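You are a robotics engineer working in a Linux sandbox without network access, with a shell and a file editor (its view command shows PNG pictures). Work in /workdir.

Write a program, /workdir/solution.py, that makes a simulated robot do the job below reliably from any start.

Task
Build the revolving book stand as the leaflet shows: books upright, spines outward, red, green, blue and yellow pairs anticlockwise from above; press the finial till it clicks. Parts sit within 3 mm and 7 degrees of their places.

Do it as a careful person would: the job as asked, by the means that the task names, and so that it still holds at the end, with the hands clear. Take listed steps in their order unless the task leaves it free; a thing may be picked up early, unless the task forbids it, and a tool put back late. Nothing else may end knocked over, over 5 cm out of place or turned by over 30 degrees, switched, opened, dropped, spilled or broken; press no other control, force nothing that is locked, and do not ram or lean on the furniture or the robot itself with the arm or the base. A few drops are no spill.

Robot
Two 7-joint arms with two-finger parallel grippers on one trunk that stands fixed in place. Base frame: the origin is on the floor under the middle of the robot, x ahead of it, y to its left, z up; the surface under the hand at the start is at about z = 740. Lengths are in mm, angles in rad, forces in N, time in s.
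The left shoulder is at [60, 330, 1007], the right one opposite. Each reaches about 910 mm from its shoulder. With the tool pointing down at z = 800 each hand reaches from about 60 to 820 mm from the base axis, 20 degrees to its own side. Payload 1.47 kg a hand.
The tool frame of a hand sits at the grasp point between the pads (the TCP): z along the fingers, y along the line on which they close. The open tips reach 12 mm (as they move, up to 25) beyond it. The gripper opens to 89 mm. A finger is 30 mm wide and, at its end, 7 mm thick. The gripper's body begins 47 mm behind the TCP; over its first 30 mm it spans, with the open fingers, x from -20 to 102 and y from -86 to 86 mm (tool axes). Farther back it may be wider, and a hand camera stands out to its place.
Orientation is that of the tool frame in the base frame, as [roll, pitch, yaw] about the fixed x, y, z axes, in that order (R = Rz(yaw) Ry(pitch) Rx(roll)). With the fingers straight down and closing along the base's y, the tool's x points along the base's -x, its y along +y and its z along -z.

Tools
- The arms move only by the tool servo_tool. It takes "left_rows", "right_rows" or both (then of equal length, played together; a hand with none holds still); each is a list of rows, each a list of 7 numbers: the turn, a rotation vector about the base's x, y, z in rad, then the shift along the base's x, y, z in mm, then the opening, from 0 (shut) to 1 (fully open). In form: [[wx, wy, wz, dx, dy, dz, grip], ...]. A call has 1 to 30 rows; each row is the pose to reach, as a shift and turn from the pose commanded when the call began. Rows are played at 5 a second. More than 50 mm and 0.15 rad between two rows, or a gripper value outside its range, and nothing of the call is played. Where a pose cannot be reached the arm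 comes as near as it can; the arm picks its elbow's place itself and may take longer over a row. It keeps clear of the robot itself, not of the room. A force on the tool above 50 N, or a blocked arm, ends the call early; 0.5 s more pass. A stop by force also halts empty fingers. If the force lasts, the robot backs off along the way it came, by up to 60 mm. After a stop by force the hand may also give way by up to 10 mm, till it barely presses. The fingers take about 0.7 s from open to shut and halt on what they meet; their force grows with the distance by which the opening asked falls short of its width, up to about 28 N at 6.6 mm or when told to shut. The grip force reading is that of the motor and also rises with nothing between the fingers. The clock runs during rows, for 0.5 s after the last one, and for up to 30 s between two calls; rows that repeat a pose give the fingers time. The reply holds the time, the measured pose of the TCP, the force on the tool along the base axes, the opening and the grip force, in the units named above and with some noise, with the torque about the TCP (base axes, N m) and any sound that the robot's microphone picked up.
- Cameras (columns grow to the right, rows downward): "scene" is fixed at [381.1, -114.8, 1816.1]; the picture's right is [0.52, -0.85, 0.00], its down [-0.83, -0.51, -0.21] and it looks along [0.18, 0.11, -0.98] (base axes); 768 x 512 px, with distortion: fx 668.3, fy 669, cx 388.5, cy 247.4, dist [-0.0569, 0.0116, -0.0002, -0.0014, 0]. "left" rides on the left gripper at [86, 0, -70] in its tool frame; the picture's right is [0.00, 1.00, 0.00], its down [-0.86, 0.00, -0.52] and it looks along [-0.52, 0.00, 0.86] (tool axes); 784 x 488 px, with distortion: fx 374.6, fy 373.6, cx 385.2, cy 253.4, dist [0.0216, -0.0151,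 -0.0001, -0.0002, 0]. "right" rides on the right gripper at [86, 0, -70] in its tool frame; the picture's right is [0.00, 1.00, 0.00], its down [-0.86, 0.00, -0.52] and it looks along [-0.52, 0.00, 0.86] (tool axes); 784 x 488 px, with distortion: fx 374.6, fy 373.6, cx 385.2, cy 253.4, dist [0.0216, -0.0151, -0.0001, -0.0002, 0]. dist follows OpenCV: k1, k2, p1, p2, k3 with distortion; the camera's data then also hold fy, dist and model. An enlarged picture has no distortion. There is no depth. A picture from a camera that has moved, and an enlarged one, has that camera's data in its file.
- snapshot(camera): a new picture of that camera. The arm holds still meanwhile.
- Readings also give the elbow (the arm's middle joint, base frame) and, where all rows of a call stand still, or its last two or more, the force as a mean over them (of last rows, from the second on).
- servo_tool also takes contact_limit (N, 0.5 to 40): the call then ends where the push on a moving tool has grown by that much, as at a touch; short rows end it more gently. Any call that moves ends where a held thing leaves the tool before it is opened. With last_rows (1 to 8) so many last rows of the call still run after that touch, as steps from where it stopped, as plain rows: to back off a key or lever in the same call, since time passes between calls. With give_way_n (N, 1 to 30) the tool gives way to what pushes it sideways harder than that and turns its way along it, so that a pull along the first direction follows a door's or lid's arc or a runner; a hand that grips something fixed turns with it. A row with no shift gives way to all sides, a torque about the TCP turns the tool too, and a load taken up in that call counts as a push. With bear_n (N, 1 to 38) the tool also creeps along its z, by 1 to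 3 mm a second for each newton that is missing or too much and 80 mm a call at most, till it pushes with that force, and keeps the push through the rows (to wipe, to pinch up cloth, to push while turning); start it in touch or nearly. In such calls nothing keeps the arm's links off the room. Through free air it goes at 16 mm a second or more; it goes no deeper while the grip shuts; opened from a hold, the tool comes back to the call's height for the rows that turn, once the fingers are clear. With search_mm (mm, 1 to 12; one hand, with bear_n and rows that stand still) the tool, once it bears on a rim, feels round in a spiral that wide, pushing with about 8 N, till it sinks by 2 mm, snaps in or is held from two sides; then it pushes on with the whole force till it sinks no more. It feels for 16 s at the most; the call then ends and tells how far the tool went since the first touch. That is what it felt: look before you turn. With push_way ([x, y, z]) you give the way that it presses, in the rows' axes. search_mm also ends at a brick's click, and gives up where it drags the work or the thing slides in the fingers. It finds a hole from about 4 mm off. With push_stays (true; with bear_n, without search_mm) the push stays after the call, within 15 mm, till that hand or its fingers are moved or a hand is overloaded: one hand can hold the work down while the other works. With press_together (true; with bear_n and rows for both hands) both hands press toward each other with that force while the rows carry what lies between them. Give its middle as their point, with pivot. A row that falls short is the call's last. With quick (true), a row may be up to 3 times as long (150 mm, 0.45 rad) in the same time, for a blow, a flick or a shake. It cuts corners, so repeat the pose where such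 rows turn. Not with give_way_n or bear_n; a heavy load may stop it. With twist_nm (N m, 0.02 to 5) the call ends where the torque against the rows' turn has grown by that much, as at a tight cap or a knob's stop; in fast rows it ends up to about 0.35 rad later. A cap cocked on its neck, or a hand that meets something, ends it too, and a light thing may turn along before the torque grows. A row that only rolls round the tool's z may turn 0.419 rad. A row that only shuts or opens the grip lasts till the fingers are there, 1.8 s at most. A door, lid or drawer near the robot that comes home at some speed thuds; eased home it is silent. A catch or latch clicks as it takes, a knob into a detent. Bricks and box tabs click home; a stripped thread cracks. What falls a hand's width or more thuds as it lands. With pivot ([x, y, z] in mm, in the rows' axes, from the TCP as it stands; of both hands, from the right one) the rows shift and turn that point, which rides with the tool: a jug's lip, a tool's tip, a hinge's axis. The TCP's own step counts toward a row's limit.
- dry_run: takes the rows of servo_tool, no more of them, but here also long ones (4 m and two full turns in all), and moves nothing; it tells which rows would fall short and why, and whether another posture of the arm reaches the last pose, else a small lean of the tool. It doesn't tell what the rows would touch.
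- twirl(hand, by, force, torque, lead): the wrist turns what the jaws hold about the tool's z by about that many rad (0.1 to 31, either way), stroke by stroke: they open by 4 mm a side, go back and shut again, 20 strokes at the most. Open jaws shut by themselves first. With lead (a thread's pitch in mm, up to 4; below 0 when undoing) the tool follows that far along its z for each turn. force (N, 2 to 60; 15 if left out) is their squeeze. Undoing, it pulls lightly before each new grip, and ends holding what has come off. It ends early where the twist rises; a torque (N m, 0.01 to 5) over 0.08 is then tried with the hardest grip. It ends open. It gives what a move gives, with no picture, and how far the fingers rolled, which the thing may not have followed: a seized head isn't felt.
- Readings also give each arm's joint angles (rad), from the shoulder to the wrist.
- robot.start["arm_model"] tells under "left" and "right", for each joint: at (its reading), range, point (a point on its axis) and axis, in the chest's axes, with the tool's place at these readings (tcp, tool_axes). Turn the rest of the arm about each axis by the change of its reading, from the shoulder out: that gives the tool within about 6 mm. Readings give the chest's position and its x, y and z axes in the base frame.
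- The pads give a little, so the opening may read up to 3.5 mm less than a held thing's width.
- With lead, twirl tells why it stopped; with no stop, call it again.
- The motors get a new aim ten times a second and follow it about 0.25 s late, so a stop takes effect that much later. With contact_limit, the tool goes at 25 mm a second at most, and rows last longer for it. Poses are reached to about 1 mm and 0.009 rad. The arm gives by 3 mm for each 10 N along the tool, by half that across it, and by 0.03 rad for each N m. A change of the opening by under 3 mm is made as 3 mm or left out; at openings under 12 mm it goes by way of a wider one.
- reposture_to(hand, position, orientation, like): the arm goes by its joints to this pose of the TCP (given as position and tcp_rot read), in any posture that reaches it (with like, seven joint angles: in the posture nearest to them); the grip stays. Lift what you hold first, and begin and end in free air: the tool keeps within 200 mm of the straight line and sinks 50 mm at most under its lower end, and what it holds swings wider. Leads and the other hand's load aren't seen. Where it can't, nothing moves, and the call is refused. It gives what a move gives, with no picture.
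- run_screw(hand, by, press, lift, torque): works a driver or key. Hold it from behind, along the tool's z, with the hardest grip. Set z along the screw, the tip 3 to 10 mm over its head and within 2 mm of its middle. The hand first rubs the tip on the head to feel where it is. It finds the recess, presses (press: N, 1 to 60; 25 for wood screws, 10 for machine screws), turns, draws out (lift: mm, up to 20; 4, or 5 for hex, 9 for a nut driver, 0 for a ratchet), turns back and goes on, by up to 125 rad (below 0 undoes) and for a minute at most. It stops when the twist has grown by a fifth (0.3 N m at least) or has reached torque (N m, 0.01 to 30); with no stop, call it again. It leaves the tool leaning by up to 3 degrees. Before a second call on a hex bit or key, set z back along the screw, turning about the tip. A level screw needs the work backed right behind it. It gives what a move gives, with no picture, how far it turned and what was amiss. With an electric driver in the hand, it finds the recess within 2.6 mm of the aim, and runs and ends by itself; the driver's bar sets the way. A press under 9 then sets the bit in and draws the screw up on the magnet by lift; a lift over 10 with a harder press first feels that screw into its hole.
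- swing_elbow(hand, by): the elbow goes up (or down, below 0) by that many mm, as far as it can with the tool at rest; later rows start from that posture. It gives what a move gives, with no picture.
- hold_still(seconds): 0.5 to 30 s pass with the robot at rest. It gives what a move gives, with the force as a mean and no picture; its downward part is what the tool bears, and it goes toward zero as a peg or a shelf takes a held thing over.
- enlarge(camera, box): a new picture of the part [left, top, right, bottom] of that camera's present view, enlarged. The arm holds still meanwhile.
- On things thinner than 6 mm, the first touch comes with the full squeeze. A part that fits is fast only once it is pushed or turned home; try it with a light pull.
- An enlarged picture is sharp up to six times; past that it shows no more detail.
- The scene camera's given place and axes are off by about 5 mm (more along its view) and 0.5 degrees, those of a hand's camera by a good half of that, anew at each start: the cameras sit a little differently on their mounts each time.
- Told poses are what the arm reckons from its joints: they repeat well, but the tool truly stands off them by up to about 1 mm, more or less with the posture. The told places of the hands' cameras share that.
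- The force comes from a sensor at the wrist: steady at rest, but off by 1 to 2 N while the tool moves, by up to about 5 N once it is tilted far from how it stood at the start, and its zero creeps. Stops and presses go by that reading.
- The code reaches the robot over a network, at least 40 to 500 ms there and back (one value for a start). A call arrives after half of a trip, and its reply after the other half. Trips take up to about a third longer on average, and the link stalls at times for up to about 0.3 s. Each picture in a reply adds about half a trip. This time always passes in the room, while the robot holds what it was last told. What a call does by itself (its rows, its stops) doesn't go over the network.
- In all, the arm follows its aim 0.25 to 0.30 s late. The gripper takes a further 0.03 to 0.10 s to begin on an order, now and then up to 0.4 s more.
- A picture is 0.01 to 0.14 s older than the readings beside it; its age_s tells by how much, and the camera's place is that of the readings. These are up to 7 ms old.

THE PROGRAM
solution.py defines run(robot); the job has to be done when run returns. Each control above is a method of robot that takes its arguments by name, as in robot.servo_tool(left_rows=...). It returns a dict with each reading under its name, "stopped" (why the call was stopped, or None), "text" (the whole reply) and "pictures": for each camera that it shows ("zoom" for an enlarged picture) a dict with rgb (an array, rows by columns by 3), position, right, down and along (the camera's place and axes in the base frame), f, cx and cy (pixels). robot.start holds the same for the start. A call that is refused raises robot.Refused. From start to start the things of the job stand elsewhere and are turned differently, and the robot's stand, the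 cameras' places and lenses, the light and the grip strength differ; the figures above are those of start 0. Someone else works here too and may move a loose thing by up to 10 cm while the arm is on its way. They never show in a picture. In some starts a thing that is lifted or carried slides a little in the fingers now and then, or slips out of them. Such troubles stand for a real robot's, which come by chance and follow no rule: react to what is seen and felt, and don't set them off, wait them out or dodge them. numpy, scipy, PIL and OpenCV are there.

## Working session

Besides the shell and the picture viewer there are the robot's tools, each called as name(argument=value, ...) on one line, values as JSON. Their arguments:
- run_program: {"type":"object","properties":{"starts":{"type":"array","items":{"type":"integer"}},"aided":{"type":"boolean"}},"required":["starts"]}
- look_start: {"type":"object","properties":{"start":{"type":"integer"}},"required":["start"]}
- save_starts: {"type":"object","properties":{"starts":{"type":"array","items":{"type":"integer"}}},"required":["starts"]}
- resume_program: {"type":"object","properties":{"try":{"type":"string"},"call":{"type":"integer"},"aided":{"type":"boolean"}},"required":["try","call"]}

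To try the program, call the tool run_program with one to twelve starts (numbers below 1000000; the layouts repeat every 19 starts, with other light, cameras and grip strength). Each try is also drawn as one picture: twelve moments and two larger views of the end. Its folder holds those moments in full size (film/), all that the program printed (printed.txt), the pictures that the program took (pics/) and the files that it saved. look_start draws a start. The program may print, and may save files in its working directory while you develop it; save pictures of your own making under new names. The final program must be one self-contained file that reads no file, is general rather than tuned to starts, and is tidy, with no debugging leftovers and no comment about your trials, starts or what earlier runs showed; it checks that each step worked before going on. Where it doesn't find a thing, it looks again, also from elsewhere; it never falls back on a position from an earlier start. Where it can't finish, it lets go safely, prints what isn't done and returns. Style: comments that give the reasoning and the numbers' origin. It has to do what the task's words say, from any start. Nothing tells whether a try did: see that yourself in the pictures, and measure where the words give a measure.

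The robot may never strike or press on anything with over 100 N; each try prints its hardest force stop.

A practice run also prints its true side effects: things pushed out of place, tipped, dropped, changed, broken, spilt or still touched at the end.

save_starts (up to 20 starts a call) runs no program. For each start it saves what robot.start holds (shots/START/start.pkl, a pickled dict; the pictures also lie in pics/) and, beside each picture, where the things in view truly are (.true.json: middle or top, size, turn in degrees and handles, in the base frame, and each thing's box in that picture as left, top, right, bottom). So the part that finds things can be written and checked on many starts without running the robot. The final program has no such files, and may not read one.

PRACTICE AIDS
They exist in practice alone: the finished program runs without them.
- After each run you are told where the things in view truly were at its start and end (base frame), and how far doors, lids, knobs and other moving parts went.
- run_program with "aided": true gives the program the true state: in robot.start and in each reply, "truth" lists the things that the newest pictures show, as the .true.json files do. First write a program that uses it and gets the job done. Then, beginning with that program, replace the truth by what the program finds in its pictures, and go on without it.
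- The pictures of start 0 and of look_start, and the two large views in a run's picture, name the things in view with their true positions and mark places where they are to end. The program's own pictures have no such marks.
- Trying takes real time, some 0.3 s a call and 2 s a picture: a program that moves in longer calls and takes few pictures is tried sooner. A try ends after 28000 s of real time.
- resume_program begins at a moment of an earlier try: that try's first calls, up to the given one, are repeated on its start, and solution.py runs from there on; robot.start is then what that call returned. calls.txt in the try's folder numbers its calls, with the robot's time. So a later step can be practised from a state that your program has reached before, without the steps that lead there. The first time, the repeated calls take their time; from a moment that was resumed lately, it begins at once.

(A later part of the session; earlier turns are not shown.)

View /workdir/runs/061_start214/film.png

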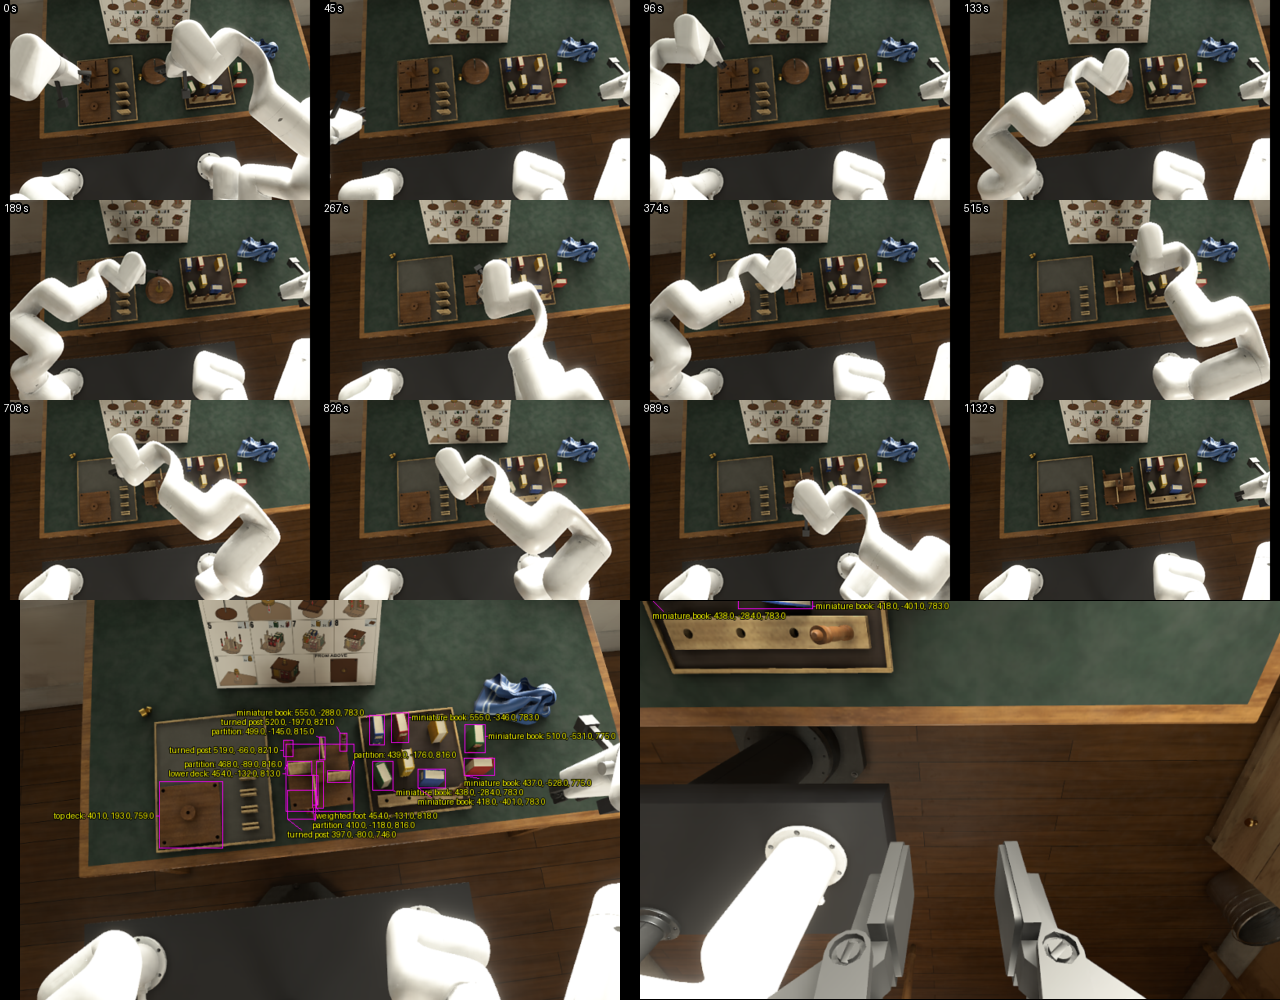

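```bash
cd /workdir && cat dev/lg.sh; W=200 dev/lg.sh 061_start214 362 470 'STEP|PICK|PRINT|RESTOCK|SEE_LOAD|REFUSED|LOWER|DRY| \. ' | grep -v 'fit#' | head -130
```

```text
#!/bin/bash
# lg.sh RUN [from call] [to call] [egrep pattern]
awk -v a=${2:-0} -v b=${3:-99999} '$1>=a&&$1<=b' /workdir/runs/$1/log.txt | grep -E -- "${4:-.}" | sed 's/  */ /g; s/\[ /[/g; s/ \]/]/g; s/the force on the tool changed by as much.*/TOUCH/; s/(.contact_limit., /CL/' | cut -c1-${W:-200}
362 515 STEP post 3
363 518 . r ser 5 [-121.7 -101.8 0.2] -> [368.2, -334.6, 945.8] F [0.4, 0.2, -0.4] o 27.70 j357 [0.02 0.02 0.23 1.08] 
365 519 . r ser 3 [13.1 41.7 0.] -> [381.8, -291.9, 945.9] F [0.3, -0.3, -0.3] o 27.70 j357 [0.05 0.03 0.1 1.07] 
366 520 . r ser 3 [-0.1 -0.1 -47.1] -> [381.1, -293.3, 898.7] F [0.2, 0.0, -0.2] o 27.70 j357 [0.05 0.03 0.09 0.91] 
367 520 PICK post [378.84 -290.95 750.02] yaw 0.00 lean [0.68 0.03] up [-0.01 -0. 1.] bottom 750.00 grasp [379.97 -290.89 844.96] yaw -180.00 lean [-0.68 -0.03] w 13.00 room 15.00 cost 0.00 set 0.00
368 522 . r ser 2 [-1.5 2. -12.] -> [380.0, -290.4, 886.8] F [0.4, -0.1, -0.4] o 27.70 j357 [0.06 0.03 0.09 0.87] 
369 524 . r ser 9 [0. -0.1 -41.9] CL5) -> [380.1, -290.8, 844.6] F [0.2, 0.0, -0.3] o 27.70 j357 [0.06 0.03 0.09 0.72] 
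370 526 . r ser 1 [0. 0. 0.] -> [380.1, -290.9, 844.8] F [0.1, 0.0, 0.0] o 13.30 j357 [0.06 0.03 0.1 0.72] 
372 527 . r ser 2 [-0. 0. 4.] -> [380.1, -291.0, 848.7] F [0.2, 0.4, -0.6] o 13.30 j357 [0.06 0.03 0.1 0.73] 
373 528 . r ser 2 [-0. 0. 8.] -> [380.1, -290.8, 857.0] F [0.4, 0.1, -0.6] o 13.30 j357 [0.06 0.03 0.1 0.76] 
374 529 . r ser 3 [-0. 0. 16.] -> [379.9, -290.7, 872.7] F [0.4, -0.1, -0.6] o 13.30 j357 [0.06 0.03 0.1 0.82] 
375 530 . r ser 3 [0. 0. 84.8] -> [380.3, -291.4, 957.6] F [0.1, 0.2, -0.6] o 13.30 j357 [0.05 0.03 0.1 1.11] 
376 534 . r ser 15 [92.7 318.5 19.7] -> [473.0, 26.9, 977.4] F [0.3, 0.2, -0.9] o 13.30 j357 [0.39 -0.11 -1.17 1.2] 
377 535 . r ser 4 [-84.3 -92.9 -0.] -> [388.7, -66.1, 977.4] F [0.4, -0.1, -0.4] o 0.00 j357 [0.35 0.06 -1.33 1.11] {'stopped': 'stopped in row 4 (right hand): the held thing left the tool; the comman
377 535 PRINT post 3, attempt 1: the post slipped out of the fingers
378 537 . r ser 7 [-35.7 18.1 -17.4] -> [353.3, -48.1, 959.8] F [0.3, 0.0, 0.0] o 88.90 j357 [0.33 0.08 -1.97 1.07] 
380 540 . r ser 12 [52.3 18.3 0.] -> [405.0, -30.2, 960.0] F [0.1, 0.2, -0.2] o 88.90 j357 [0.41 0.02 -0.43 1.08] 
382 544 . r ser 12 [20.3 -51.8 0.] -> [425.4, -82.1, 960.0] F [0.0, 0.0, -0.5] o 88.90 j357 [0.38 0.04 0.96 1.07] 
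384 547 . r ser 12 [-50.8 -21.9 0.] -> [374.9, -103.8, 960.4] F [0.0, 0.3, -0.5] o 88.90 j357 [0.49 0.16 2.42 1.08] 
385 547 RESTOCK missing [] 3 post [380. -92. 752.] 39 up [-1. 0. -0.05]; post [381. -459. 751.] 0; yellow book [463. -346. 748.] -179; red book [555. -346. 748.] -177; red book [437. -528. 741.] -95; 
386 547 DRY 5 [-1. 0.2 0.3 68.2 84.4 -193. 1.] every row is in reach
387 547 DRY 5 [-1. 0.2 0.3 68.2 84.4 -193. 1.] every row is in reach
388 547 DRY 5 [-1. 0.2 0.3 68.2 84.4 -193. 1.] every row is in reach
389 547 DRY 5 [-1. 0.2 0.3 68.2 84.4 -193. 1.] every row is in reach
390 563 . r ser 4 [23.2 67.1 -14.] -> [397.5, -36.0, 945.7] F [0.1, -0.3, -0.2] o 37.80 j357 [0.57 0.04 2.26 1.04] 
392 563 DRY 5 [-1. -0. -0. 45.5 17.1 -178.4 0.4] every row is in reach
393 563 DRY 5 [-1. -0. -0. 45.5 17.1 -178.4 0.4] every row is in reach
394 566 . r ser 3 [45.5 -0.3 0.] -> [443.1, -37.2, 945.1] F [0.0, 0.3, -0.7] o 37.80 j357 [0.55 -0.04 2.26 1.05] 
395 567 . r ser 3 [0.1 0.1 -45.9] -> [443.5, -36.7, 900.0] F [0.0, 0.0, -0.3] o 37.80 j357 [0.54 -0.09 2.29 0.93] 
398 567 DRY 10 [-0. 0.6 3.1 -0.2 5.7 -129.9 0.4] every row is in reach
399 567 DRY 10 [-0. 0.6 3.1 -0.2 5.7 -129.9 0.4] every row is in reach
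399 567 PICK post [381.58 -92.89 753.74] yaw 40.21 lean [49.57 40.06] up [-1. 0. -0.08] bottom 740.00 grasp [443.24 -31.04 770.02] yaw -90.00 lean [-0. -22.92] w 13.00 room 6.72 cost 12.13 set -0.40
400 570 . r ser 3 [0. 0. 46.] -> [443.5, -36.5, 945.9] F [0.1, 0.0, -0.4] o 37.80 j357 [0.54 -0.05 2.26 1.05] 
401 575 . r ser 20 [-0.2 4.9 3.4] -> [442.8, -31.2, 949.5] F [1.3, -0.1, 0.1] o 56.90 j357 [0.74 -0.37 -0.22 1.55] 
402 576 . r ser 4 [-0. 0.7 0.5] -> [443.6, -30.9, 950.4] F [1.2, 0.9, 0.7] o 56.90 j357 [0.79 -0.51 -0.53 1.53] 
403 578 . r swi 1 [0 0 0] -> [443.4, -31.1, 949.9] F [1.2, 0.4, 0.6] o 56.90 j357 [0.6 -0.44 -0.58 1.5] 
404 582 . r ser 20 [-0.1 -0. -99.7] CL5) -> [443.4, -31.1, 850.0] F [1.1, 0.7, 0.7] o 56.90 j357 [0.56 -0.52 -0.48 1.28] 
405 585 . r ser 11 [0. -0. -54.8] CL5) -> [443.4, -30.8, 795.3] F [1.3, 0.8, 0.8] o 56.90 j357 [0.52 -0.58 -0.42 1.18] 
406 587 . r ser 6 [0. -0. -25.4] CL5) -> [442.7, -31.0, 769.6] F [1.2, 0.7, 0.6] o 56.90 j357 [0.5 -0.61 -0.39 1.14] 
407 588 . r ser 1 [0. 0. 0.] -> [444.3, -27.5, 775.6] F [1.6, 3.1, 9.2] o 0.00 j357 [0.5 -0.61 -0.39 1.14] 
408 590 . r ser 1 [0. 0. 0.] -> [444.1, -27.4, 775.6] F [1.2, 0.7, 0.5] o 56.60 j357 [0.5 -0.61 -0.39 1.14] 
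408 590 PRINT post 3, attempt 2: the fingers missed the post
409 592 . r ser 6 [0. 0. 179.8] -> [443.1, -31.4, 949.8] F [1.2, 0.8, 0.5] o 56.60 j357 [0.57 -0.43 -0.58 1.49] 
410 593 . r swi 1 [0 0 0] -> [443.1, -31.4, 949.6] F [1.2, 0.8, 0.5] o 56.60 j357 [0.57 -0.43 -0.58 1.49] 
411 596 . r ser 15 [-37.6 -7.1 10.2] -> [405.6, -37.8, 959.9] F [0.0, 0.3, -0.1] o 88.90 j357 [0.53 0.03 -2.74 1.07] 
413 600 . r ser 12 [26.1 48.8 -0.] -> [432.1, 10.8, 960.1] F [-0.3, 0.0, -0.3] o 88.90 j357 [0.52 -0.08 -1.09 1.11] 
415 603 . r ser 12 [50. -24.5 -0.] -> [481.5, -13.6, 960.0] F [0.1, 0.3, -0.3] o 88.90 j357 [0.36 -0.08 0.35 1.13] 
417 606 . r ser 12 [-22.6 -50.7 -0.] -> [459.4, -64.7, 959.8] F [0.0, 0.3, -0.2] o 88.90 j357 [0.25 -0.01 1.77 1.08] 
418 606 RESTOCK missing [] 3 post [378. -94. 752.] 42 up [-1. -0. -0.06]; post [381. -459. 751.] 0; yellow book [463. -346. 748.] -179; red book [555. -346. 748.] -177; red book [437. -528. 741.] -95;
419 606 DRY 5 [-1. -0.2 -0.4 -20.2 45.3 -193.6 1.] every row is in reach
420 606 DRY 5 [-1. -0.2 -0.4 -20.2 45.3 -193.6 1.] every row is in reach
421 606 DRY 5 [-1. -0.2 -0.4 -20.2 45.3 -193.6 1.] every row is in reach
422 606 DRY 5 [-1. -0.2 -0.4 -20.2 45.3 -193.6 1.] every row is in reach
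423 612 . r ser 4 [-65.2 28. -14.] -> [393.5, -37.0, 945.9] F [0.4, 0.3, -0.5] o 37.10 j357 [0.31 0.02 2.28 1.02] 
425 612 DRY 5 [-1. 0. 0. 44.7 17.3 -179.4 0.4] every row is in reach
426 612 DRY 5 [-1. 0. 0. 44.7 17.3 -179.4 0.4] every row is in reach
427 616 . r ser 3 [44.7 -0.1 0.] -> [438.3, -37.2, 945.9] F [-0.2, 0.3, -0.5] o 37.10 j357 [0.29 -0.02 2.24 1.04] 
428 617 . r ser 3 [0.1 0.1 -46.3] -> [438.6, -36.6, 899.6] F [0.2, 0.5, -0.4] o 37.10 j357 [0.29 -0.04 2.26 0.92] 
431 617 DRY 5 [-1. -0. 0. 0.4 17.2 -133. 0.4] every row is in reach
432 617 DRY 5 [-1. -0. 0. 0.4 17.2 -133. 0.4] every row is in reach
432 617 PICK post [380.13 -96.27 754.15] yaw 43.16 lean [46.62 42.97] up [-1. 0. -0.08] bottom 740.00 grasp [439. -19.42 766.62] yaw 90.00 lean [-0. -60.16] w 13.00 room 4.13 cost 9.50 set 1.05
433 620 . r ser 3 [0. 0. 46.4] -> [438.1, -36.8, 946.3] F [0.4, 0.6, -0.7] o 37.10 j357 [0.29 -0.02 2.24 1.05] 
434 623 . r ser 9 [0.4 17.3 0.4] -> [438.8, -19.1, 946.9] F [2.6, 1.2, 1.2] o 37.10 j357 [0.24 -0.71 2.57 2.15] 
435 624 . r swi 1 [0 0 0] -> [438.8, -19.3, 946.6] F [2.5, 1.2, 1.2] o 37.10 j357 [0.24 -0.71 2.57 2.15] 
436 628 . r ser 20 [0. -0.1 -97.6] CL5) -> [439.1, -20.0, 848.3] F [2.9, 0.8, 1.4] o 37.10 j357 [0.22 -0.68 2.67 1.99] 
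437 631 . r ser 11 [0.1 0. -53.8] CL5) -> [439.0, -19.8, 794.5] F [2.9, 0.6, 1.6] o 37.10 j357 [0.24 -0.7 2.72 1.92] 
438 633 . r ser 6 [-0. 0. -28.5] CL5) -> [439.1, -19.5, 766.5] F [2.5, 0.9, 1.8] o 37.10 j357 [0.23 -0.69 2.74 1.89] 
439 634 . r ser 1 [0. 0. 0.] -> [439.0, -19.7, 766.3] F [2.4, 1.1, 1.1] o 0.00 j357 [0.23 -0.69 2.74 1.89] 
440 635 . r ser 1 [0. 0. 0.] -> [439.0, -19.7, 766.4] F [2.4, 1.1, 1.1] o 36.70 j357 [0.23 -0.69 2.74 1.89] 
440 635 PRINT post 3, attempt 3: the fingers missed the post
441 637 . r ser 6 [0. 0. 179.8] -> [439.2, -20.1, 946.6] F [2.4, 1.0, 1.4] o 36.70 j357 [0.24 -0.71 2.57 2.15] 
442 638 . r swi 1 [0 0 0] -> [439.2, -19.9, 946.0] F [2.5, 0.9, 1.3] o 36.70 j357 [0.24 -0.71 2.57 2.15] 
443 641 . r ser 9 [12.3 -38.2 13.5] -> [451.4, -58.0, 959.4] F [0.1, 0.1, -0.4] o 88.90 j357 [0.32 -0.01 1.88 1.09] 
445 644 . r ser 12 [26.1 48.9 0.1] -> [477.6, -9.0, 960.0] F [0.3, 0.1, -0.4] o 88.90 j357 [0.42 -0.1 0.45 1.13] 
447 647 . r ser 12 [-48.1 28. 0.] -> [429.3, 19.5, 960.0] F [0.2, -0.1, -0.5] o 88.90 j357 [0.58 -0.1 -0.99 1.11] 
449 650 . r ser 12 [-29.6 -46.9 0.] -> [399.8, -27.6, 959.6] F [1.1, 0.5, -0.5] o 88.90 j357 [0.59 0.03 -2.64 1.08] 
450 650 RESTOCK missing [] 3 post [364. -101. 748.] 39 up [-1. -0. -0.01]; post [381. -459. 751.] 0; yellow book [463. -346. 748.] -179; red book [555. -346. 748.] -177; red book [437. -528. 741.] -95
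451 650 DRY 7 [-0.3 -0.4 -1.7 26.6 -3.6 -189.8 1.] every row is in reach
452 650 DRY 7 [-0.3 -0.4 -1.7 26.6 -3.6 -189.8 1.] every row is in reach
453 650 DRY 7 [-0.3 -0.4 -1.7 26.6 -3.6 -189.8 1.] every row is in reach
454 650 DRY 7 [-0.3 -0.4 -1.7 26.6 -3.6 -189.8 1.] every row is in reach
455 669 . r ser 14 [-18.4 -11.4 -13.9] -> [381.4, -39.3, 946.3] F [-0.3, 0.2, -0.1] o 38.20 j357 [0.75 0.11 -0.92 1.03] 
456 670 . r swi 1 [0 0 0] -> [381.4, -39.3, 945.8] F [0.1, 0.2, -0.2] o 38.20 j357 [0.75 0.11 -0.92 1.03] 
458 670 DRY 3 [-0.4 0. -0. 45.1 7.9 -176.1 0.4] every row is in reach
459 670 DRY 3 [-0.4 0. -0. 45.1 7.9 -176.1 0.4] every row is in reach
460 673 . r swi 1 [0 0 0] -> [381.4, -39.2, 945.8] F [0.1, 0.2, -0.3] o 38.20 j357 [0.75 0.11 -0.92 1.03] 
461 674 . r ser 3 [45.1 0.1 -0.1] -> [426.4, -39.7, 945.5] F [-0.3, 0.0, -0.7] o 38.20 j357 [0.74 -0.02 -0.89 1.04] 
462 675 . r swi 1 [0 0 0] -> [426.5, -39.5, 945.8] F [-0.2, 0.0, -0.6] o 38.20 j357 [0.74 -0.02 -0.89 1.04] 
463 676 . r ser 3 [0. 0.1 -52.4] -> [426.5, -39.1, 893.5] F [0.2, 0.3, -0.5] o 38.20 j357 [0.73 -0.09 -0.83 0.9] 
465 676 DRY 3 [-0.4 -0. -0. 0.3 8.1 -123.5 0.4] every row is in reach
466 676 DRY 3 [-0.4 -0. -0. 0.3 8.1 -123.5 0.4] every row is in reach
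466 676 PICK post [364.19 -101.03 746.7] yaw 39.36 lean [50.64 39.36] up [-1. 0. 0.] bottom 740.00 grasp [426.81 -30.94 770.02] yaw -90.00 lean [-0. -22.92] w 13.00 room 7.23 cost 14.78 set -0.40
467 680 . r ser 3 [0. 0. 52.5] -> [426.6, -39.4, 946.6] F [0.0, 0.1, -0.6] o 38.20 j357 [0.73 -0.02 -0.89 1.04] 
468 681 . r swi 1 [0 0 0] -> [426.6, -39.3, 946.3] F [0.0, 0.2, -0.5] o 38.20 j357 [0.73 -0.02 -0.89 1.04] 
469 682 . r ser 4 [0.3 8.2 3.8] -> [426.7, -30.7, 949.5] F [1.2, 0.5, 0.4] o 38.20 j357 [0.74 -0.46 -0.53 1.5] 
470 684 . r swi 1 [0 0 0] -> [426.6, -30.9, 949.7] F [1.0, 0.8, 0.6] o 38.20 j357 [0.41 -0.37 -0.6 1.46] 
```

```bash
cd /workdir && cat src/30_bench.py
```

```text
# ---------------------------------------------------------------------------------------------
# The workbench: what stands where, and taking things up.
# ---------------------------------------------------------------------------------------------

# Where the TCP goes (x, y, heading) for the pictures that cover each arm's half of the table.
LOOKOUTS = {"left": [(330, 290, -0.4), (400, 20, 0.3), (580, 130, 0.0), (520, 330, -1.5)],
            "right": [(330, -480, 0.4), (330, -200, -0.3), (600, -250, 0.0), (530, -520, 1.5)]}
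FINDERS = {FOOT: find_foot, LOWER_DECK: find_lower_deck, TOP_DECK: find_top_deck, PARTITION: find_partitions,
           RING: find_ring, FINIAL: find_finial, BOOK: find_books, POST: find_posts}
PARTS_OF = {"left": list(FINDERS)[:6], "right": list(FINDERS)[6:]}
KIT = ([(shape, None) for shape in [FOOT, RING, LOWER_DECK, TOP_DECK, FINIAL] + [PARTITION, POST] * 4]
       + [(BOOK, cover) for cover in PAIRS * 2])
# The support of a fit from which a thing counts as seen, and the least that will do with other signs.
SEEN, FAINT = 0.45, 0.27
# Places on the lower deck, whose four sides are alike. The books' places come from fitting the
# leaflet's drawings: spines flush with the partition's end.
SIDES = [upright([0, 0, 0], side * PI / 2) for side in range(4)]
PARTITION_SEATS = [side @ upright([*SLOT_AT, PLATE - SLOT_DEPTH]) for side in SIDES]
POST_SEATS = [side @ upright([HOLE_AT, HOLE_AT, PLATE - PIN_DEPTH]) for side in SIDES]
BOOK_SEATS = [[side @ upright([44.8, y, PLATE]) for y in (7.7, 39.6)] for side in SIDES]


def times_seen(thing, views):
    return sum(view.sees(thing.cloud).mean() for view in views)


def spot_lower_deck(views, table):
    """Until a camera's mount is known its views disagree by up to 10 mm, so each is asked alone."""
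    plan, spread = Plan(views, table.boards, table.area), np.array([4, 4, 3, 0.01, 0.01, 0.04])
    fits = [best_fit(LOWER_DECK, pose, [view], spread) for _, pose in find_lower_deck(plan)
            for view in views if times_seen(Thing(LOWER_DECK, pose), [view]) > 0.7]
    if not fits:
        raise Trouble("no lower deck is in sight")
    return Thing(LOWER_DECK, max(fits, key=lambda fit: fit.support).pose)


class Bench:
    def __init__(self, robot):
        self.robot, self.left, self.right = robot, Hand(robot, "left"), Hand(robot, "right")
        self.loose, self.built = [], []
        self.overviews = {"left": [], "right": []}
        self.table = None
        self.deck = None                    # the uppermost deck that is on the spindle
        self.working = self.trying = None   # the arm at work, and the pose it is going for
        # Within one step: where a lost part may well be, poses that failed, places that proved empty.
        self.hints, self.tried, self.doubted = [], [], []

    @property
    def spindle(self):
        hubs = [self.deck] if self.deck else self.loose_ones(FOOT)
        return at_height(hubs[0].pose.p, TABLE) if hubs else np.zeros(3)

    def loose_ones(self, shape, cover=None):
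        return [thing for thing in self.loose if thing.shape is shape and cover in (None, thing.cover)]

    def built_at(self, shape, seat):
        return [thing for thing in self.built if thing.shape is shape and norm(thing.seat.p - seat.p) < 12]

    def others(self, *things):
        return [other for other in self.loose + self.built if other not in things]

    def obstacles(self, *ignored):
        return np.vstack([thing.cloud for thing in self.others(*ignored) + self.table.fixtures])

    def missing(self):
        return list((Counter(KIT) - Counter((thing.shape, thing.cover) for thing in self.others())).elements())

    def highest(self, points):
        """The top of these points, of a tray, and of any missing part, which may stand anywhere."""
        return max([TRAY, *points[:, 2], *(TRAY + shape.size[2] for shape, _ in self.missing())])

    def lacks(self, hand):
        return any(shape in PARTS_OF[hand.side] for shape, _ in self.missing())

    def use(self, hand):
        """Only one arm works at a time; the other waits at its own side of the table."""
        if self.working not in (None, hand):
            self.park(self.working)
        self.working = hand

    def park(self, hand):
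        hand.travel(tool_pose([300, 570 * hand.sign, 1060], 0.0))

    # ----- Looking -----

    def fit(self, thing, views, shift, rise, lean, yaw, guess=None):
        """Fits a thing whose place, height, lean and yaw are known to about these amounts."""
        guess = thing.at(guess or thing.pose)
        spread = np.sqrt(np.square([[shift, shift, rise], [lean, lean, yaw]]) @ guess.pose.R ** 2).ravel()
        spread[5] *= not isinstance(thing.shape, Turned)
        if thing.shape is PARTITION and lean < 0.02 and guess.stands:
            spread[4] = 0.004    # it stands on its whole length, so it leans only sideways
        near = [other for other in self.others(thing, self.working.thing) if norm(other.middle - guess.middle) < 170]
        return best_fit(thing.shape, guess.pose, views, spread, thing.shape.middle, near)

    def recognise(self, thing, views, doubt=3.0, fallen=False):
        """Fits a thing that is known to within `doubt` mm and returns the support."""
        guesses, lean, yaw = [thing.pose], 0.015 if thing.shape in (POST, PARTITION) else 0.004, 0.015 * doubt
        if fallen or norm(thing.slant) > 0.03:
            lean = yaw = 0.1 if fallen else yaw
        if thing.shape is FINIAL and not fallen:
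            # It is too small to tell from afar which way round it lies.
            floor = at_height(thing.middle, thing.bottom)
            guesses, yaw = guesses + [upright(floor)] + [lying_finial(floor, k * PI / 3) for k in range(6)], 0.35
        fit = max((self.fit(thing, views, doubt, 3, lean, yaw, guess) for guess in guesses), key=lambda f: f.support)
        if fit.support > FAINT:
            thing.pose = fit.pose
            thing.simplify()
        return fit.support

    def rest(self, thing, eye):
        """Pictures tell lean and distance least well, so a thing that is nearly level at nearly the
        height of a known surface is put there, along the line of sight. A post that does not lie
        is in its rack or its hole, or leans in that hole's mouth."""
        holed, level = thing.shape is POST and thing.pose.R[2, 2] > 0.7, norm(thing.slant) < 0.035
        if level and not holed:
            thing.turn_by(thing.slant)
        sunk = holed * (PIN_DEPTH if thing.pose.R[2, 2] > 0.99 else 3.5)
        floors = [TABLE] * (not self.table.in_tray(thing.middle)) + [TRAY + 2 * holed, DECK_SEAT + PLATE - sunk]
        above, way = min(thing.bottom - floors, key=abs), thing.middle - eye
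        if abs(above) < (8 if level else 4):
            thing.pose = thing.pose.shifted(-above * way / way[2])

    def read_book(self, book, views):
        """Tells a book's cover, turns its pose the right way round and up, and returns the support.
        Glare can wash a cover out, so what is known of the book holds unless the views gainsay it."""
        screens, lean, ways = self.others(book), 0.004 if norm(book.slant) < 0.03 else 0.03, []
        trust = 0.08 if book.cover else 0
        book.cover = cover_of(book, views, screens)
        if not book.cover:
            return 0.0
        for way, bonus in ((book.at(book.pose), trust), (book.at(book.pose @ BOOK_REVERSED), 0)):
            if label_is_low(way, views, screens):
                way.turn_by([PI, 0, 0])
            fit = self.fit(book, views, 1.5, 2, lean, 0.03, way.pose)
            ways.append((fit.support + 0.3 * spine_evidence(book.at(fit.pose), views, screens) + bonus, fit))
        fit = max(ways, key=lambda pair: pair[0])[1]
        book.pose = fit.pose
        return fit.support

    def take_stock(self, views, shapes, fallen=False):
        """Looks for the missing things of these shapes: places that fit by colour, then by outline."""
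        for shape in shapes:
            wanted = [cover for kind, cover in self.missing() if kind is shape]
            if not wanted:
                continue
            plan = Plan(views, self.others() + self.table.boards, self.table.area)
            trials = [(score, pose, False) for score, pose in FINDERS[shape](plan)]
            trials += [(0.55, hint.pose, False) for hint in self.hints + self.table.racked if hint.shape is shape]
            for cover in set(wanted) if fallen else []:
                known = self.others() + self.table.fixtures
                rivals = {other for _, other in self.missing()} - {cover, None}
                poses = find_fallen(Thing(shape, Pose(), cover), views, known, rivals, self.table.area)
                if shape is POST:
                    poses += find_lying_posts(Plan(views, known, self.table.area))
                    poses += find_covered_posts(views, known, self.table.area, self.spindle)
                trials += [(score, pose, True) for score, pose in poses]
            rated = []
            for score, pose, anyhow in trials:
                thing = Thing(shape, pose)
                if not self.taken(thing):
                    support = self.recognise(thing, views, 3, anyhow)
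                    if shape is BOOK and anyhow and support > FAINT:
                        support = self.read_book(thing, views)
                        support -= cloth_evidence(thing, views, self.others()) if thing.cover == "blue" else 0
                    # One view alone is easily fooled, as by a tray's rim seen end on.
                    score += support - 0.3 * max(1.8 - times_seen(thing, views), 0)
                    score -= 0.15 * sum(norm(place - thing.middle) < 10 for place in self.doubted)
                    if support > FAINT and score > 1.0:
                        rated.append((score, thing))
            found = []
            for _, thing in sorted(rated, key=lambda pair: -pair[0]):
                if len(found) < len(wanted) and not self.taken(thing) and self.possible(thing):
                    found.append(thing)
                    self.loose.append(thing)
            for book in found if shape is BOOK else []:
                self.read_book(book, views)
                if not book.cover or sum(thing.cover == book.cover for thing in self.others()) > 2:
                    self.loose.remove(book)

    def taken(self, thing):
        """Whether a supposed thing is only a known one over again, or a drawing on the leaflet."""
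        return (any(distances(thing.middle[None], board.cloud)[0] < 8 for board in self.table.boards)
                or any(norm(thing.middle - other.middle) < 20 and FOOT not in (other.shape, thing.shape)
                       for other in self.others()))

    def possible(self, thing):
        """Whether a thing can truly be there: not sunk into the table or into another part."""
        cloud = thing.cloud
        sunk = sum((gaps_to(cloud, other.pose, other.shape.boxes) == 0).mean() for other in self.others(thing))
        return thing.bottom > TABLE - 7 and (thing.stands or thing.shape not in BROAD) and sunk < 0.15

    def restock(self, views, things, shapes, fallen):
        """Checks that these things are still where they were, and looks for those that are not."""
        for thing in things:
            if self.recognise(thing, views) < SEEN:
                self.loose.remove(thing)
        self.take_stock(views, shapes, fallen)

    def survey(self, hand, attempt=0):
        """Looks over an arm's half of the table, on later attempts from other places."""
        self.use(hand)
        aside = turn_z(2.4 * attempt)[:, 1] * 50 * (attempt > 1)
        views = []
        for x, y, heading in LOOKOUTS[hand.side]:
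            lookout = tool_pose(aside + [x, y, 1070], heading, CAMERA_TILT)
            if not views and not self.overviews[hand.side]:
                hand.straighten(lookout)
            hand.travel(lookout, opening=0)
            views.append(hand.look())
        hand.balance = np.median([view.felt_balance() for view in views], axis=0)
        self.overviews[hand.side] = views
        self.review(hand, attempt > 0)

    def review(self, hand, fallen=False):
        """Lists what an arm's overviews show: its own parts, or after a mishap any that are missing."""
        self.table = Table(self.overviews["left"] + self.overviews["right"])
        own = PARTS_OF[hand.side]
        self.restock(self.overviews[hand.side], [thing for thing in self.loose if thing.shape in own],
                     FINDERS if fallen else own, fallen)

    def look_round(self, hand, place, attempt=0):
        """Looks at a place from four sides, and finds out afresh what lies there."""
        views, points = [], self.obstacles()
        headings = np.array([-2.3, -0.77, 0.77, 2.3]) + 0.45 * np.sin(2.4 * attempt)
        for heading in hand.bearing(place) + headings * (1 if hand.wrist() < 0 else -1):
            # The place shows between the open fingers, which hide only the far corners.
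            tool = tool_pose(at_height(place, 960) + 40 * turn_z(heading)[:, 0], heading)
            with suppress(OutOfReach):
                self.view_from(hand, points, tool, FULL_OPENING)
            views.append(hand.look())
        if self.deck and norm((self.spindle - place)[:2]) < 220:
            if self.see_stand(views) and self.deck.shape is LOWER_DECK:
                self.see_posts(views)
        self.restock(views, [thing for thing in self.loose if norm((thing.middle - place)[:2]) < 140], FINDERS, True)

    def see_stand(self, views):
        """Measures the deck, which turns freely on its ring, with all that is on it; True if seen."""
        def likeness(pose):
            parts = [thing.at(pose @ thing.seat) for thing in self.built if thing.seat]
            return sum(np.r_[0, view.shows(part.colours[-1], part.cloud[part.cloud[:, 2] > TOP_SEAT - 35])].mean()
                       + Fit(part.shape, part.pose, [view], np.zeros(6)).support for part in parts for view in views)

        fit = self.fit(self.deck, views, 0.8, 0.5, 0.004, 0.04)
        pose = fit.pose
        if fit.support < 0.6:
            fit = max((self.fit(self.deck, views, 3, 0.5, 0.004, 0.08, self.deck.pose @ upright([0, 0, 0], yaw))
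                       for yaw in np.arange(-0.7, 0.71, 0.14)), key=lambda fit: fit.support)
            # The deck looks the same after a quarter turn, but what stands on it does not.
            pose = max((fit.pose @ upright([0, 0, 0], k * PI / 2) for k in range(4)),
                       key=lambda pose: likeness(pose) - 0.3 * pose.angle_to(self.deck.pose))
        if fit.support < SEEN:
            return False
        self.deck.pose = pose
        for thing in self.built:
            if thing.seat:
                thing.pose = pose @ thing.seat
        return True

    def see_deck(self, hand):
        view = hand.look(self.deck.cloud)
        if not self.see_stand([view]):
            raise Trouble("the stand is not where it was")
        return view
< truncated lines 265-343 >
...      points, eyes, lines = self.obstacles(thing), [], []
        for first in (True, False):
            self.choose(hand, thing, grasps)
            outward = np.arctan2(*(thing.middle - self.spindle)[1::-1]) + len(self.tried)
            grasp = self.trying or Grasp(tool_pose(thing.middle, outward), 30, 40)
            tool = tool_pose(at_height(grasp([0, 0, 20]), thing.top + 45), heading_of(grasp))
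            if first:
                self.view_from(hand, points, hand.beside(tool, 45).shifted(35 * UP), grasp.opening)
            else:
                while clearance(points, tool, grasp.opening) < 15:
                    tool = tool.shifted(5 * UP)
                hand.travel(tool, opening=grasp.opening)
            view, cover = hand.look(np.vstack([thing.cloud + 6 * first, thing.cloud - 6 * first])), thing.cover
            support = self.recognise(thing, [view], 3 if first else 1.5)
            if first and cover and support > FAINT:
                support = self.read_book(thing, [view])
            if support < SEEN or thing.cover != cover:
                raise self.lost(thing)
            eyes.append(view.camera.p)
            lines.append(thing.middle - view.camera.p)
        share = np.linalg.lstsq(np.c_[lines[0], -lines[1]], eyes[1] - eyes[0], rcond=None)[0][1]
        thing.pose = thing.pose.shifted((share - 1) * lines[1])
        self.rest(thing, eyes[1])
        if not self.possible(thing):
            raise self.lost(thing)
        if hand.room(points, grasp, grasp.opening) < 5:
            view = hand.look()
            for other in self.others(thing, *self.built):
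                if norm(other.middle - thing.middle) < 80 and self.recognise(other, [view], 1.5) > SEEN:
                    self.rest(other, view.camera.p)

    def pick(self, hand, thing):
        """Takes a thing by the chosen grasp and lifts it clear of its rack or neighbours."""
        grasp, way = self.trying, self.trying.way
        ready = grasp.shifted(way / way[2] * (hand.aim.p[2] - 12 - grasp.p[2]))
        if hand.aim.angle_to(ready) > 0.2:
            ready = grasp.shifted(way / way[2] * (thing.top + 10 - lowest(grasp, finger_boxes(grasp.opening))))
            hand.travel(hand.lifted(ready), opening=grasp.opening)
            blocked = hand.feel(ready, 25, 5)
        else:
            blocked = hand.go(ready, opening=grasp.opening)
        idle = hand.force, hand.twist
        if blocked or (hand.feel(grasp, 25, 5) and (hand.pose.p - grasp.p) @ way > 2.5):
            raise Trouble(f"the fingers met something on their way to the {thing}")
        hand.set_opening(0)
        if not grasp.width - 3.5 < hand.opening < (grasp.opening if grasp.askew else grasp.width + 3.5):
            hand.set_opening(grasp.opening)
            raise Trouble(f"the fingers missed the {thing}")
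        # The pads square the thing to the line on which they close, and centre it.
        closing = hand.pose.R[:, 1]
        thing.turn_by(np.cross(grasp.R[:, 1], closing) @ thing.pose.R)
        if thing.shape in SAME_UPSIDE_DOWN and thing.pose.R[:, 2] @ grasp.R[:, 2] > 0:
            thing.turn_by([0, PI, 0])
        hand.thing, hand.grasp, self.trying = thing, grasp, None
        hand.hold(thing.pose.shifted(closing * ((hand.pose.p - thing.middle) @ closing)))
        thing.home = thing.pose
        self.hints.append(thing.at(thing.home))
        self.trace_load(hand)
        under = self.covered(thing)
        if len(under):
            out = min((side.R[:, 0] * (78 - (under @ side.R[:, 0]).min()) for side in SIDES), key=norm)
            hand.feel(hand.aim.shifted(self.deck.pose.R @ out + UP), 25, 5)
        hand.draw_out(way, *idle)

    def take(self, user, thing, grasps=work_grasps):
        """Takes a thing by one of `grasps`, after moving it or standing it up if none has room."""
        for _ in range(5):
            hand = self.fetcher(user, thing)
            self.use(hand)
            if self.hemmed_in(hand, thing, grasps) and self.slide_stand(hand, thing):
                continue
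            self.sight(hand, thing, grasps)
            ready = self.choose(hand, thing, grasps)
            if not self.trying:
                self.make_room(hand, thing)
                continue
            self.pick(hand, thing)
            if ready and hand is user:
                return
            self.set_aside(hand)
            if thing.shape is BOOK and thing.home.R[2, 2] < 0.85:
                # Its label may have been out of sight while it lay.
                hand.travel(thing.pose @ tool_pose([90, 0, 200], 0.0) if thing.stands else hand.aim)
                self.read_book(thing, [hand.look(thing.cloud)])
        raise Trouble(f"the {thing} cannot be got ready")

    def make_room(self, hand, thing):
        """Puts aside a loose part that hems a thing in: one that frees it, or else the nearest.
        A post stays in its rack, as it cannot stand elsewhere."""
        def can_take(part, *without):
            return bool(self.rate_grasps(hand, any_grasps(part), self.obstacles(part, *without)))
        near = [other for other in self.others(thing, *self.built) if norm(other.middle - thing.middle) < 130
                and not (other.shape in (FOOT, POST) and other.stands) and can_take(other)]
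        if not near:
            self.tried = []
            raise Trouble(f"there is no room for the fingers round the {thing}")
        self.take(hand, max(near, key=lambda other: (can_take(thing, other), -norm(other.middle - thing.middle))),
                  any_grasps)
        self.set_aside(hand)

    def covered(self, thing):
        """Those points of a thing that are under the lower deck, in the deck's axes."""
        if not self.deck:
            return []
        points = self.deck.pose.inverse()(thing.cloud)
        return points[(abs(points[:, :2]) < 76).all(1) & (thing.cloud[:, 2] < DECK_SEAT)]

    def hemmed_in(self, hand, thing, grasps):
        """Whether a thing lies so close by the stand that there is no safe grasp. A post that is pinched
        askew swings round, and would lever at the foot."""
        if not self.deck or thing.bottom > DECK_SEAT or distances(self.spindle[None], thing.cloud)[0] > 115:
            return False
        self.choose(hand, thing, grasps)
        grasp, self.trying = self.trying, None
        return not grasp or (grasp.askew and thing.shape is POST)

    def slide_stand(self, hand, thing):
        """Slides the stand away from a part that has fallen too close to it; False if there is no better site.
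        The stand is above the payload, so the hand takes only half its weight, by rising 2.5 mm against
        the arm's give. It moves along the closing line, so that the pads keep the spindle upright."""
        foot = self.built[0]
        places, bare = self.spots(foot)
        moves, now = distances(places, self.spindle[None]), norm((thing.middle - self.spindle)[:2])
        gain = (np.minimum(distances(places, thing.middle[None]), 170) - now - 0.2 * moves
                - 2 * self.awkwardness(places, foot)) * (bare > 78) * (moves < 100)
        if gain.max() < 15:
            return False
        way = places[gain.argmax()] - self.spindle
        heading = hand.bearing(self.spindle) + wrap(np.arctan2(-way[0], way[1]) - hand.bearing(self.spindle), PI)
        hand.travel(tool_pose(at_height(self.spindle, 980), heading), opening=30)
        self.see_deck(hand)
        grasp = tool_pose(at_height(self.spindle, self.deck.top + 2 + tip_reach(8)), heading)
        if hand.feel(grasp, 25, 4):
            raise Trouble("the fingers met something on their way to the spindle")
        hand.set_opening(0)
        hand.go(grasp.shifted(UP * 2.5), speed=5)
        hand.feel(hand.aim.shifted(way), 15, 16)
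        hand.go(hand.aim.shifted(-UP * 2.5), speed=5)
        for part in self.built:
            part.pose = part.pose.shifted(at_height(hand.pose.p - grasp.p, 0))
        hand.set_opening(30)
        hand.rise(CROSSING + 30)
        self.see_deck(hand)
        return True

    def fetcher(self, user, thing):
        """The other arm brings over what lies at the end of this one's reach, if only it can."""
        nearer = self.left if thing.middle[1] > 0 else self.right
        if nearer is not user and norm((thing.middle - SHOULDER[user.side])[:2]) > 600:
            points, kinds = self.obstacles(thing), (any_grasps(thing), askew_grasps(thing, self.spindle))
            for grasps, hand in itertools.product(kinds, (user, nearer)):
                if any(grasp.find_way(points) for _, grasp in self.rate_grasps(hand, grasps, points)):
                    return hand
        return user

    def fit_load(self, hand, shape, view, shift, swing, guess=None):
        """Fits the load, which may have shifted along and swung about the tool's axes by so much."""
        spread = (np.array([shift, swing]) @ abs(hand.held.R)).ravel()
        return best_fit(shape, guess or hand.thing.pose, [view], spread, hand.held.inverse()(PADS))

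    def trace_load(self, hand):
        """Notes where the load's crosswise edges show before it is lifted, to tell a slide by."""
        shape, view = hand.thing.shape, hand.look(hand.thing.cloud)
        fit = self.fit_load(hand, shape, view, [0.4, 0.5, 0.4], [0.005] * 3)
        if fit.support > SEEN:
            hand.hold(fit.pose)
        seen = Edges(shape, hand.thing.pose, view)
        for edges in (seen.traced(), np.c_[seen.points, seen.directions]):
            hand.trace = Shape(shape.name, None, [edges[abs(edges[:, 3:] @ hand.held.R[1]) > 0.6]], [], shape.boxes)
            if len(hand.trace.edges) > 12:
                break

    def see_load(self, hand):
        """Measures how the load sits now. Edges abound, so a slide is believed only if it explains
        three further samples, and any other shift, as from a knock, only if it explains eight."""
        view, slides, rated = hand.look(hand.thing.cloud), np.arange(1.2, 18, 0.3), []
        evidence = np.array([Edges(hand.trace, hand.slid(by), view).evidence() for by in slides])
        evidence *= evidence == ndimage.maximum_filter1d(evidence, 7)
        for doubt, by, play in [(0, 0, 0.2), (8, 0, 2.5),
                                *[(3 + 0.1 * by, by, 0.2 + 0.06 * by) for by in slides[evidence.argsort()[-3:]]]]:
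            fit = self.fit_load(hand, hand.trace, view, [play, 0, play], [0, play / 70, 0], hand.slid(by))
            rated.append((fit.edges[0].evidence() - doubt - 0.3 * fit.stretch, fit.pose))
        hand.hold(max(rated, key=lambda pair: pair[0])[1])
        if hand.thing.shape is TOP_DECK:
            # Held by its round boss, it can twist as well; its outline is plain enough for a free fit.
            fit = self.fit_load(hand, TOP_DECK, view, [0.5, 0.5, 1], [0.01, 0.01, 0.1])
        else:
            fit = self.fit_load(hand, hand.thing.shape, view, [0, 0.4, 0], [0.005, 0, 0.005])
        if fit.support < FAINT:
            raise Trouble(f"the {hand.thing} does not sit in the fingers as it should")
        hand.hold(fit.pose)

    def put(self, hand, z, limit):
        """Lowers the load till it rests; True if that is at the height `z`. One that seems to stop
        short may only have slid down in the fingers."""
        hand.lower(z, limit)
        if hand.thing.pose.p[2] > z + 2.5:
            self.see_load(hand)
        return hand.thing.pose.p[2] < z + 3

    def set_down(self, hand, goal, level=CROSSING):
        """Carries the load over a level, and lets go once it rests. A heavy load that slides in the
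        fingers feels like a touch, so an early touch counts only if it comes again at the same height."""
        thing, height = hand.thing, np.inf
        hand.travel(hand.lifted(hand.holding_at(goal), level), level=level)
        if not hand.feel(hand.holding_at(goal.shifted(UP * 24)), 25, 6):
            hand.settle(goal.shifted(UP * 22))
        while goal.p[2] + 3 < thing.pose.p[2] < height - 2:
            height = thing.pose.p[2]
            hand.lower(goal.p[2], 3)
        hand.release()
        hand.go(hand.aim.shifted(UP * 30), speed=60)
        hand.rise()

    def spots(self, foot=None):
        """Places on the table, and how much bare felt there is round each, or would be without the foot."""
        places, bare = self.table.spots(self.spindle, 0 if not foot else 110 if self.deck else 75)
        stand = [foot, *self.built] if foot else []
        return places, np.minimum(bare, distances(places, self.obstacles(self.working.thing, *stand)))

    def awkwardness(self, places, foot):
        """By how many mm sites for the stand are too near to something tall, or too far for the arms to
        reach all round it."""
        points = self.obstacles(foot, *self.built)
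        return (np.maximum(135 - distances(places, points[points[:, 2] > DECK_SEAT + 8]), 0)
                + np.maximum(distances(places, SHOULDER["left"][None]) - 610, 0)
                + np.maximum(distances(places, SHOULDER["right"][None]) - 540, 0))

    def set_aside(self, hand):
        """Puts the load on a roomy spot, away from the stand to be, turned so that the arm that
        builds it in can take it."""
        thing, (places, bare) = hand.thing, self.spots()
        user = self.left if thing.shape in PARTS_OF["left"] else self.right
        points = np.vstack([self.obstacles(thing)] + [TOP_DECK.cloud + at_height(self.spindle, z)
                                                      for z in np.linspace(DECK_SEAT, TOP_SEAT, 3)])
        lack = (3 * np.maximum(thing.shape.size.max() / 2 + 20 - bare, 0)
                + np.maximum(200 - distances(places, self.spindle[None]), 0)
                + np.maximum(90 - distances(places, points[points[:, 2] > DECK_SEAT + 8]), 0)
                + np.maximum(abs(distances(places, SHOULDER[user.side][None]) - 470) - 160, 0)
                + np.maximum(distances(places, SHOULDER[hand.side][None]) - 680, 0)
                + 0.02 * distances(places, thing.middle[None]))
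        rated = []
        for _ in range(6):
            place, least = places[lack.argmin()], lack.min()
            lack[distances(places, place[None]) < 60] = 999
            for heading in np.arange(12) * PI / 6:
                tool = tool_pose(place, heading, hand.grasp.set_tilt)
                there = thing.at(tool @ hand.held)
                tool = tool.shifted(place - at_height(there.middle, there.bottom))
                there = thing.at(tool @ hand.held)
                there.simplify()
                room = hand.room(points, tool, hand.grasp.opening)
                later = self.rate_grasps(user, work_grasps(there), points)
                rated.append((room + 20 * min(room, 4) - hand.strain(tool) - 0.5 * least - 20 * self.failures(tool, 60)
                              + (later[0][0] if later else -15), tool))
        self.trying = hand.best_of(rated, 25)
        self.set_down(hand, self.trying @ hand.held)
        thing.simplify()
        self.rest(thing, thing.middle + UP)
```

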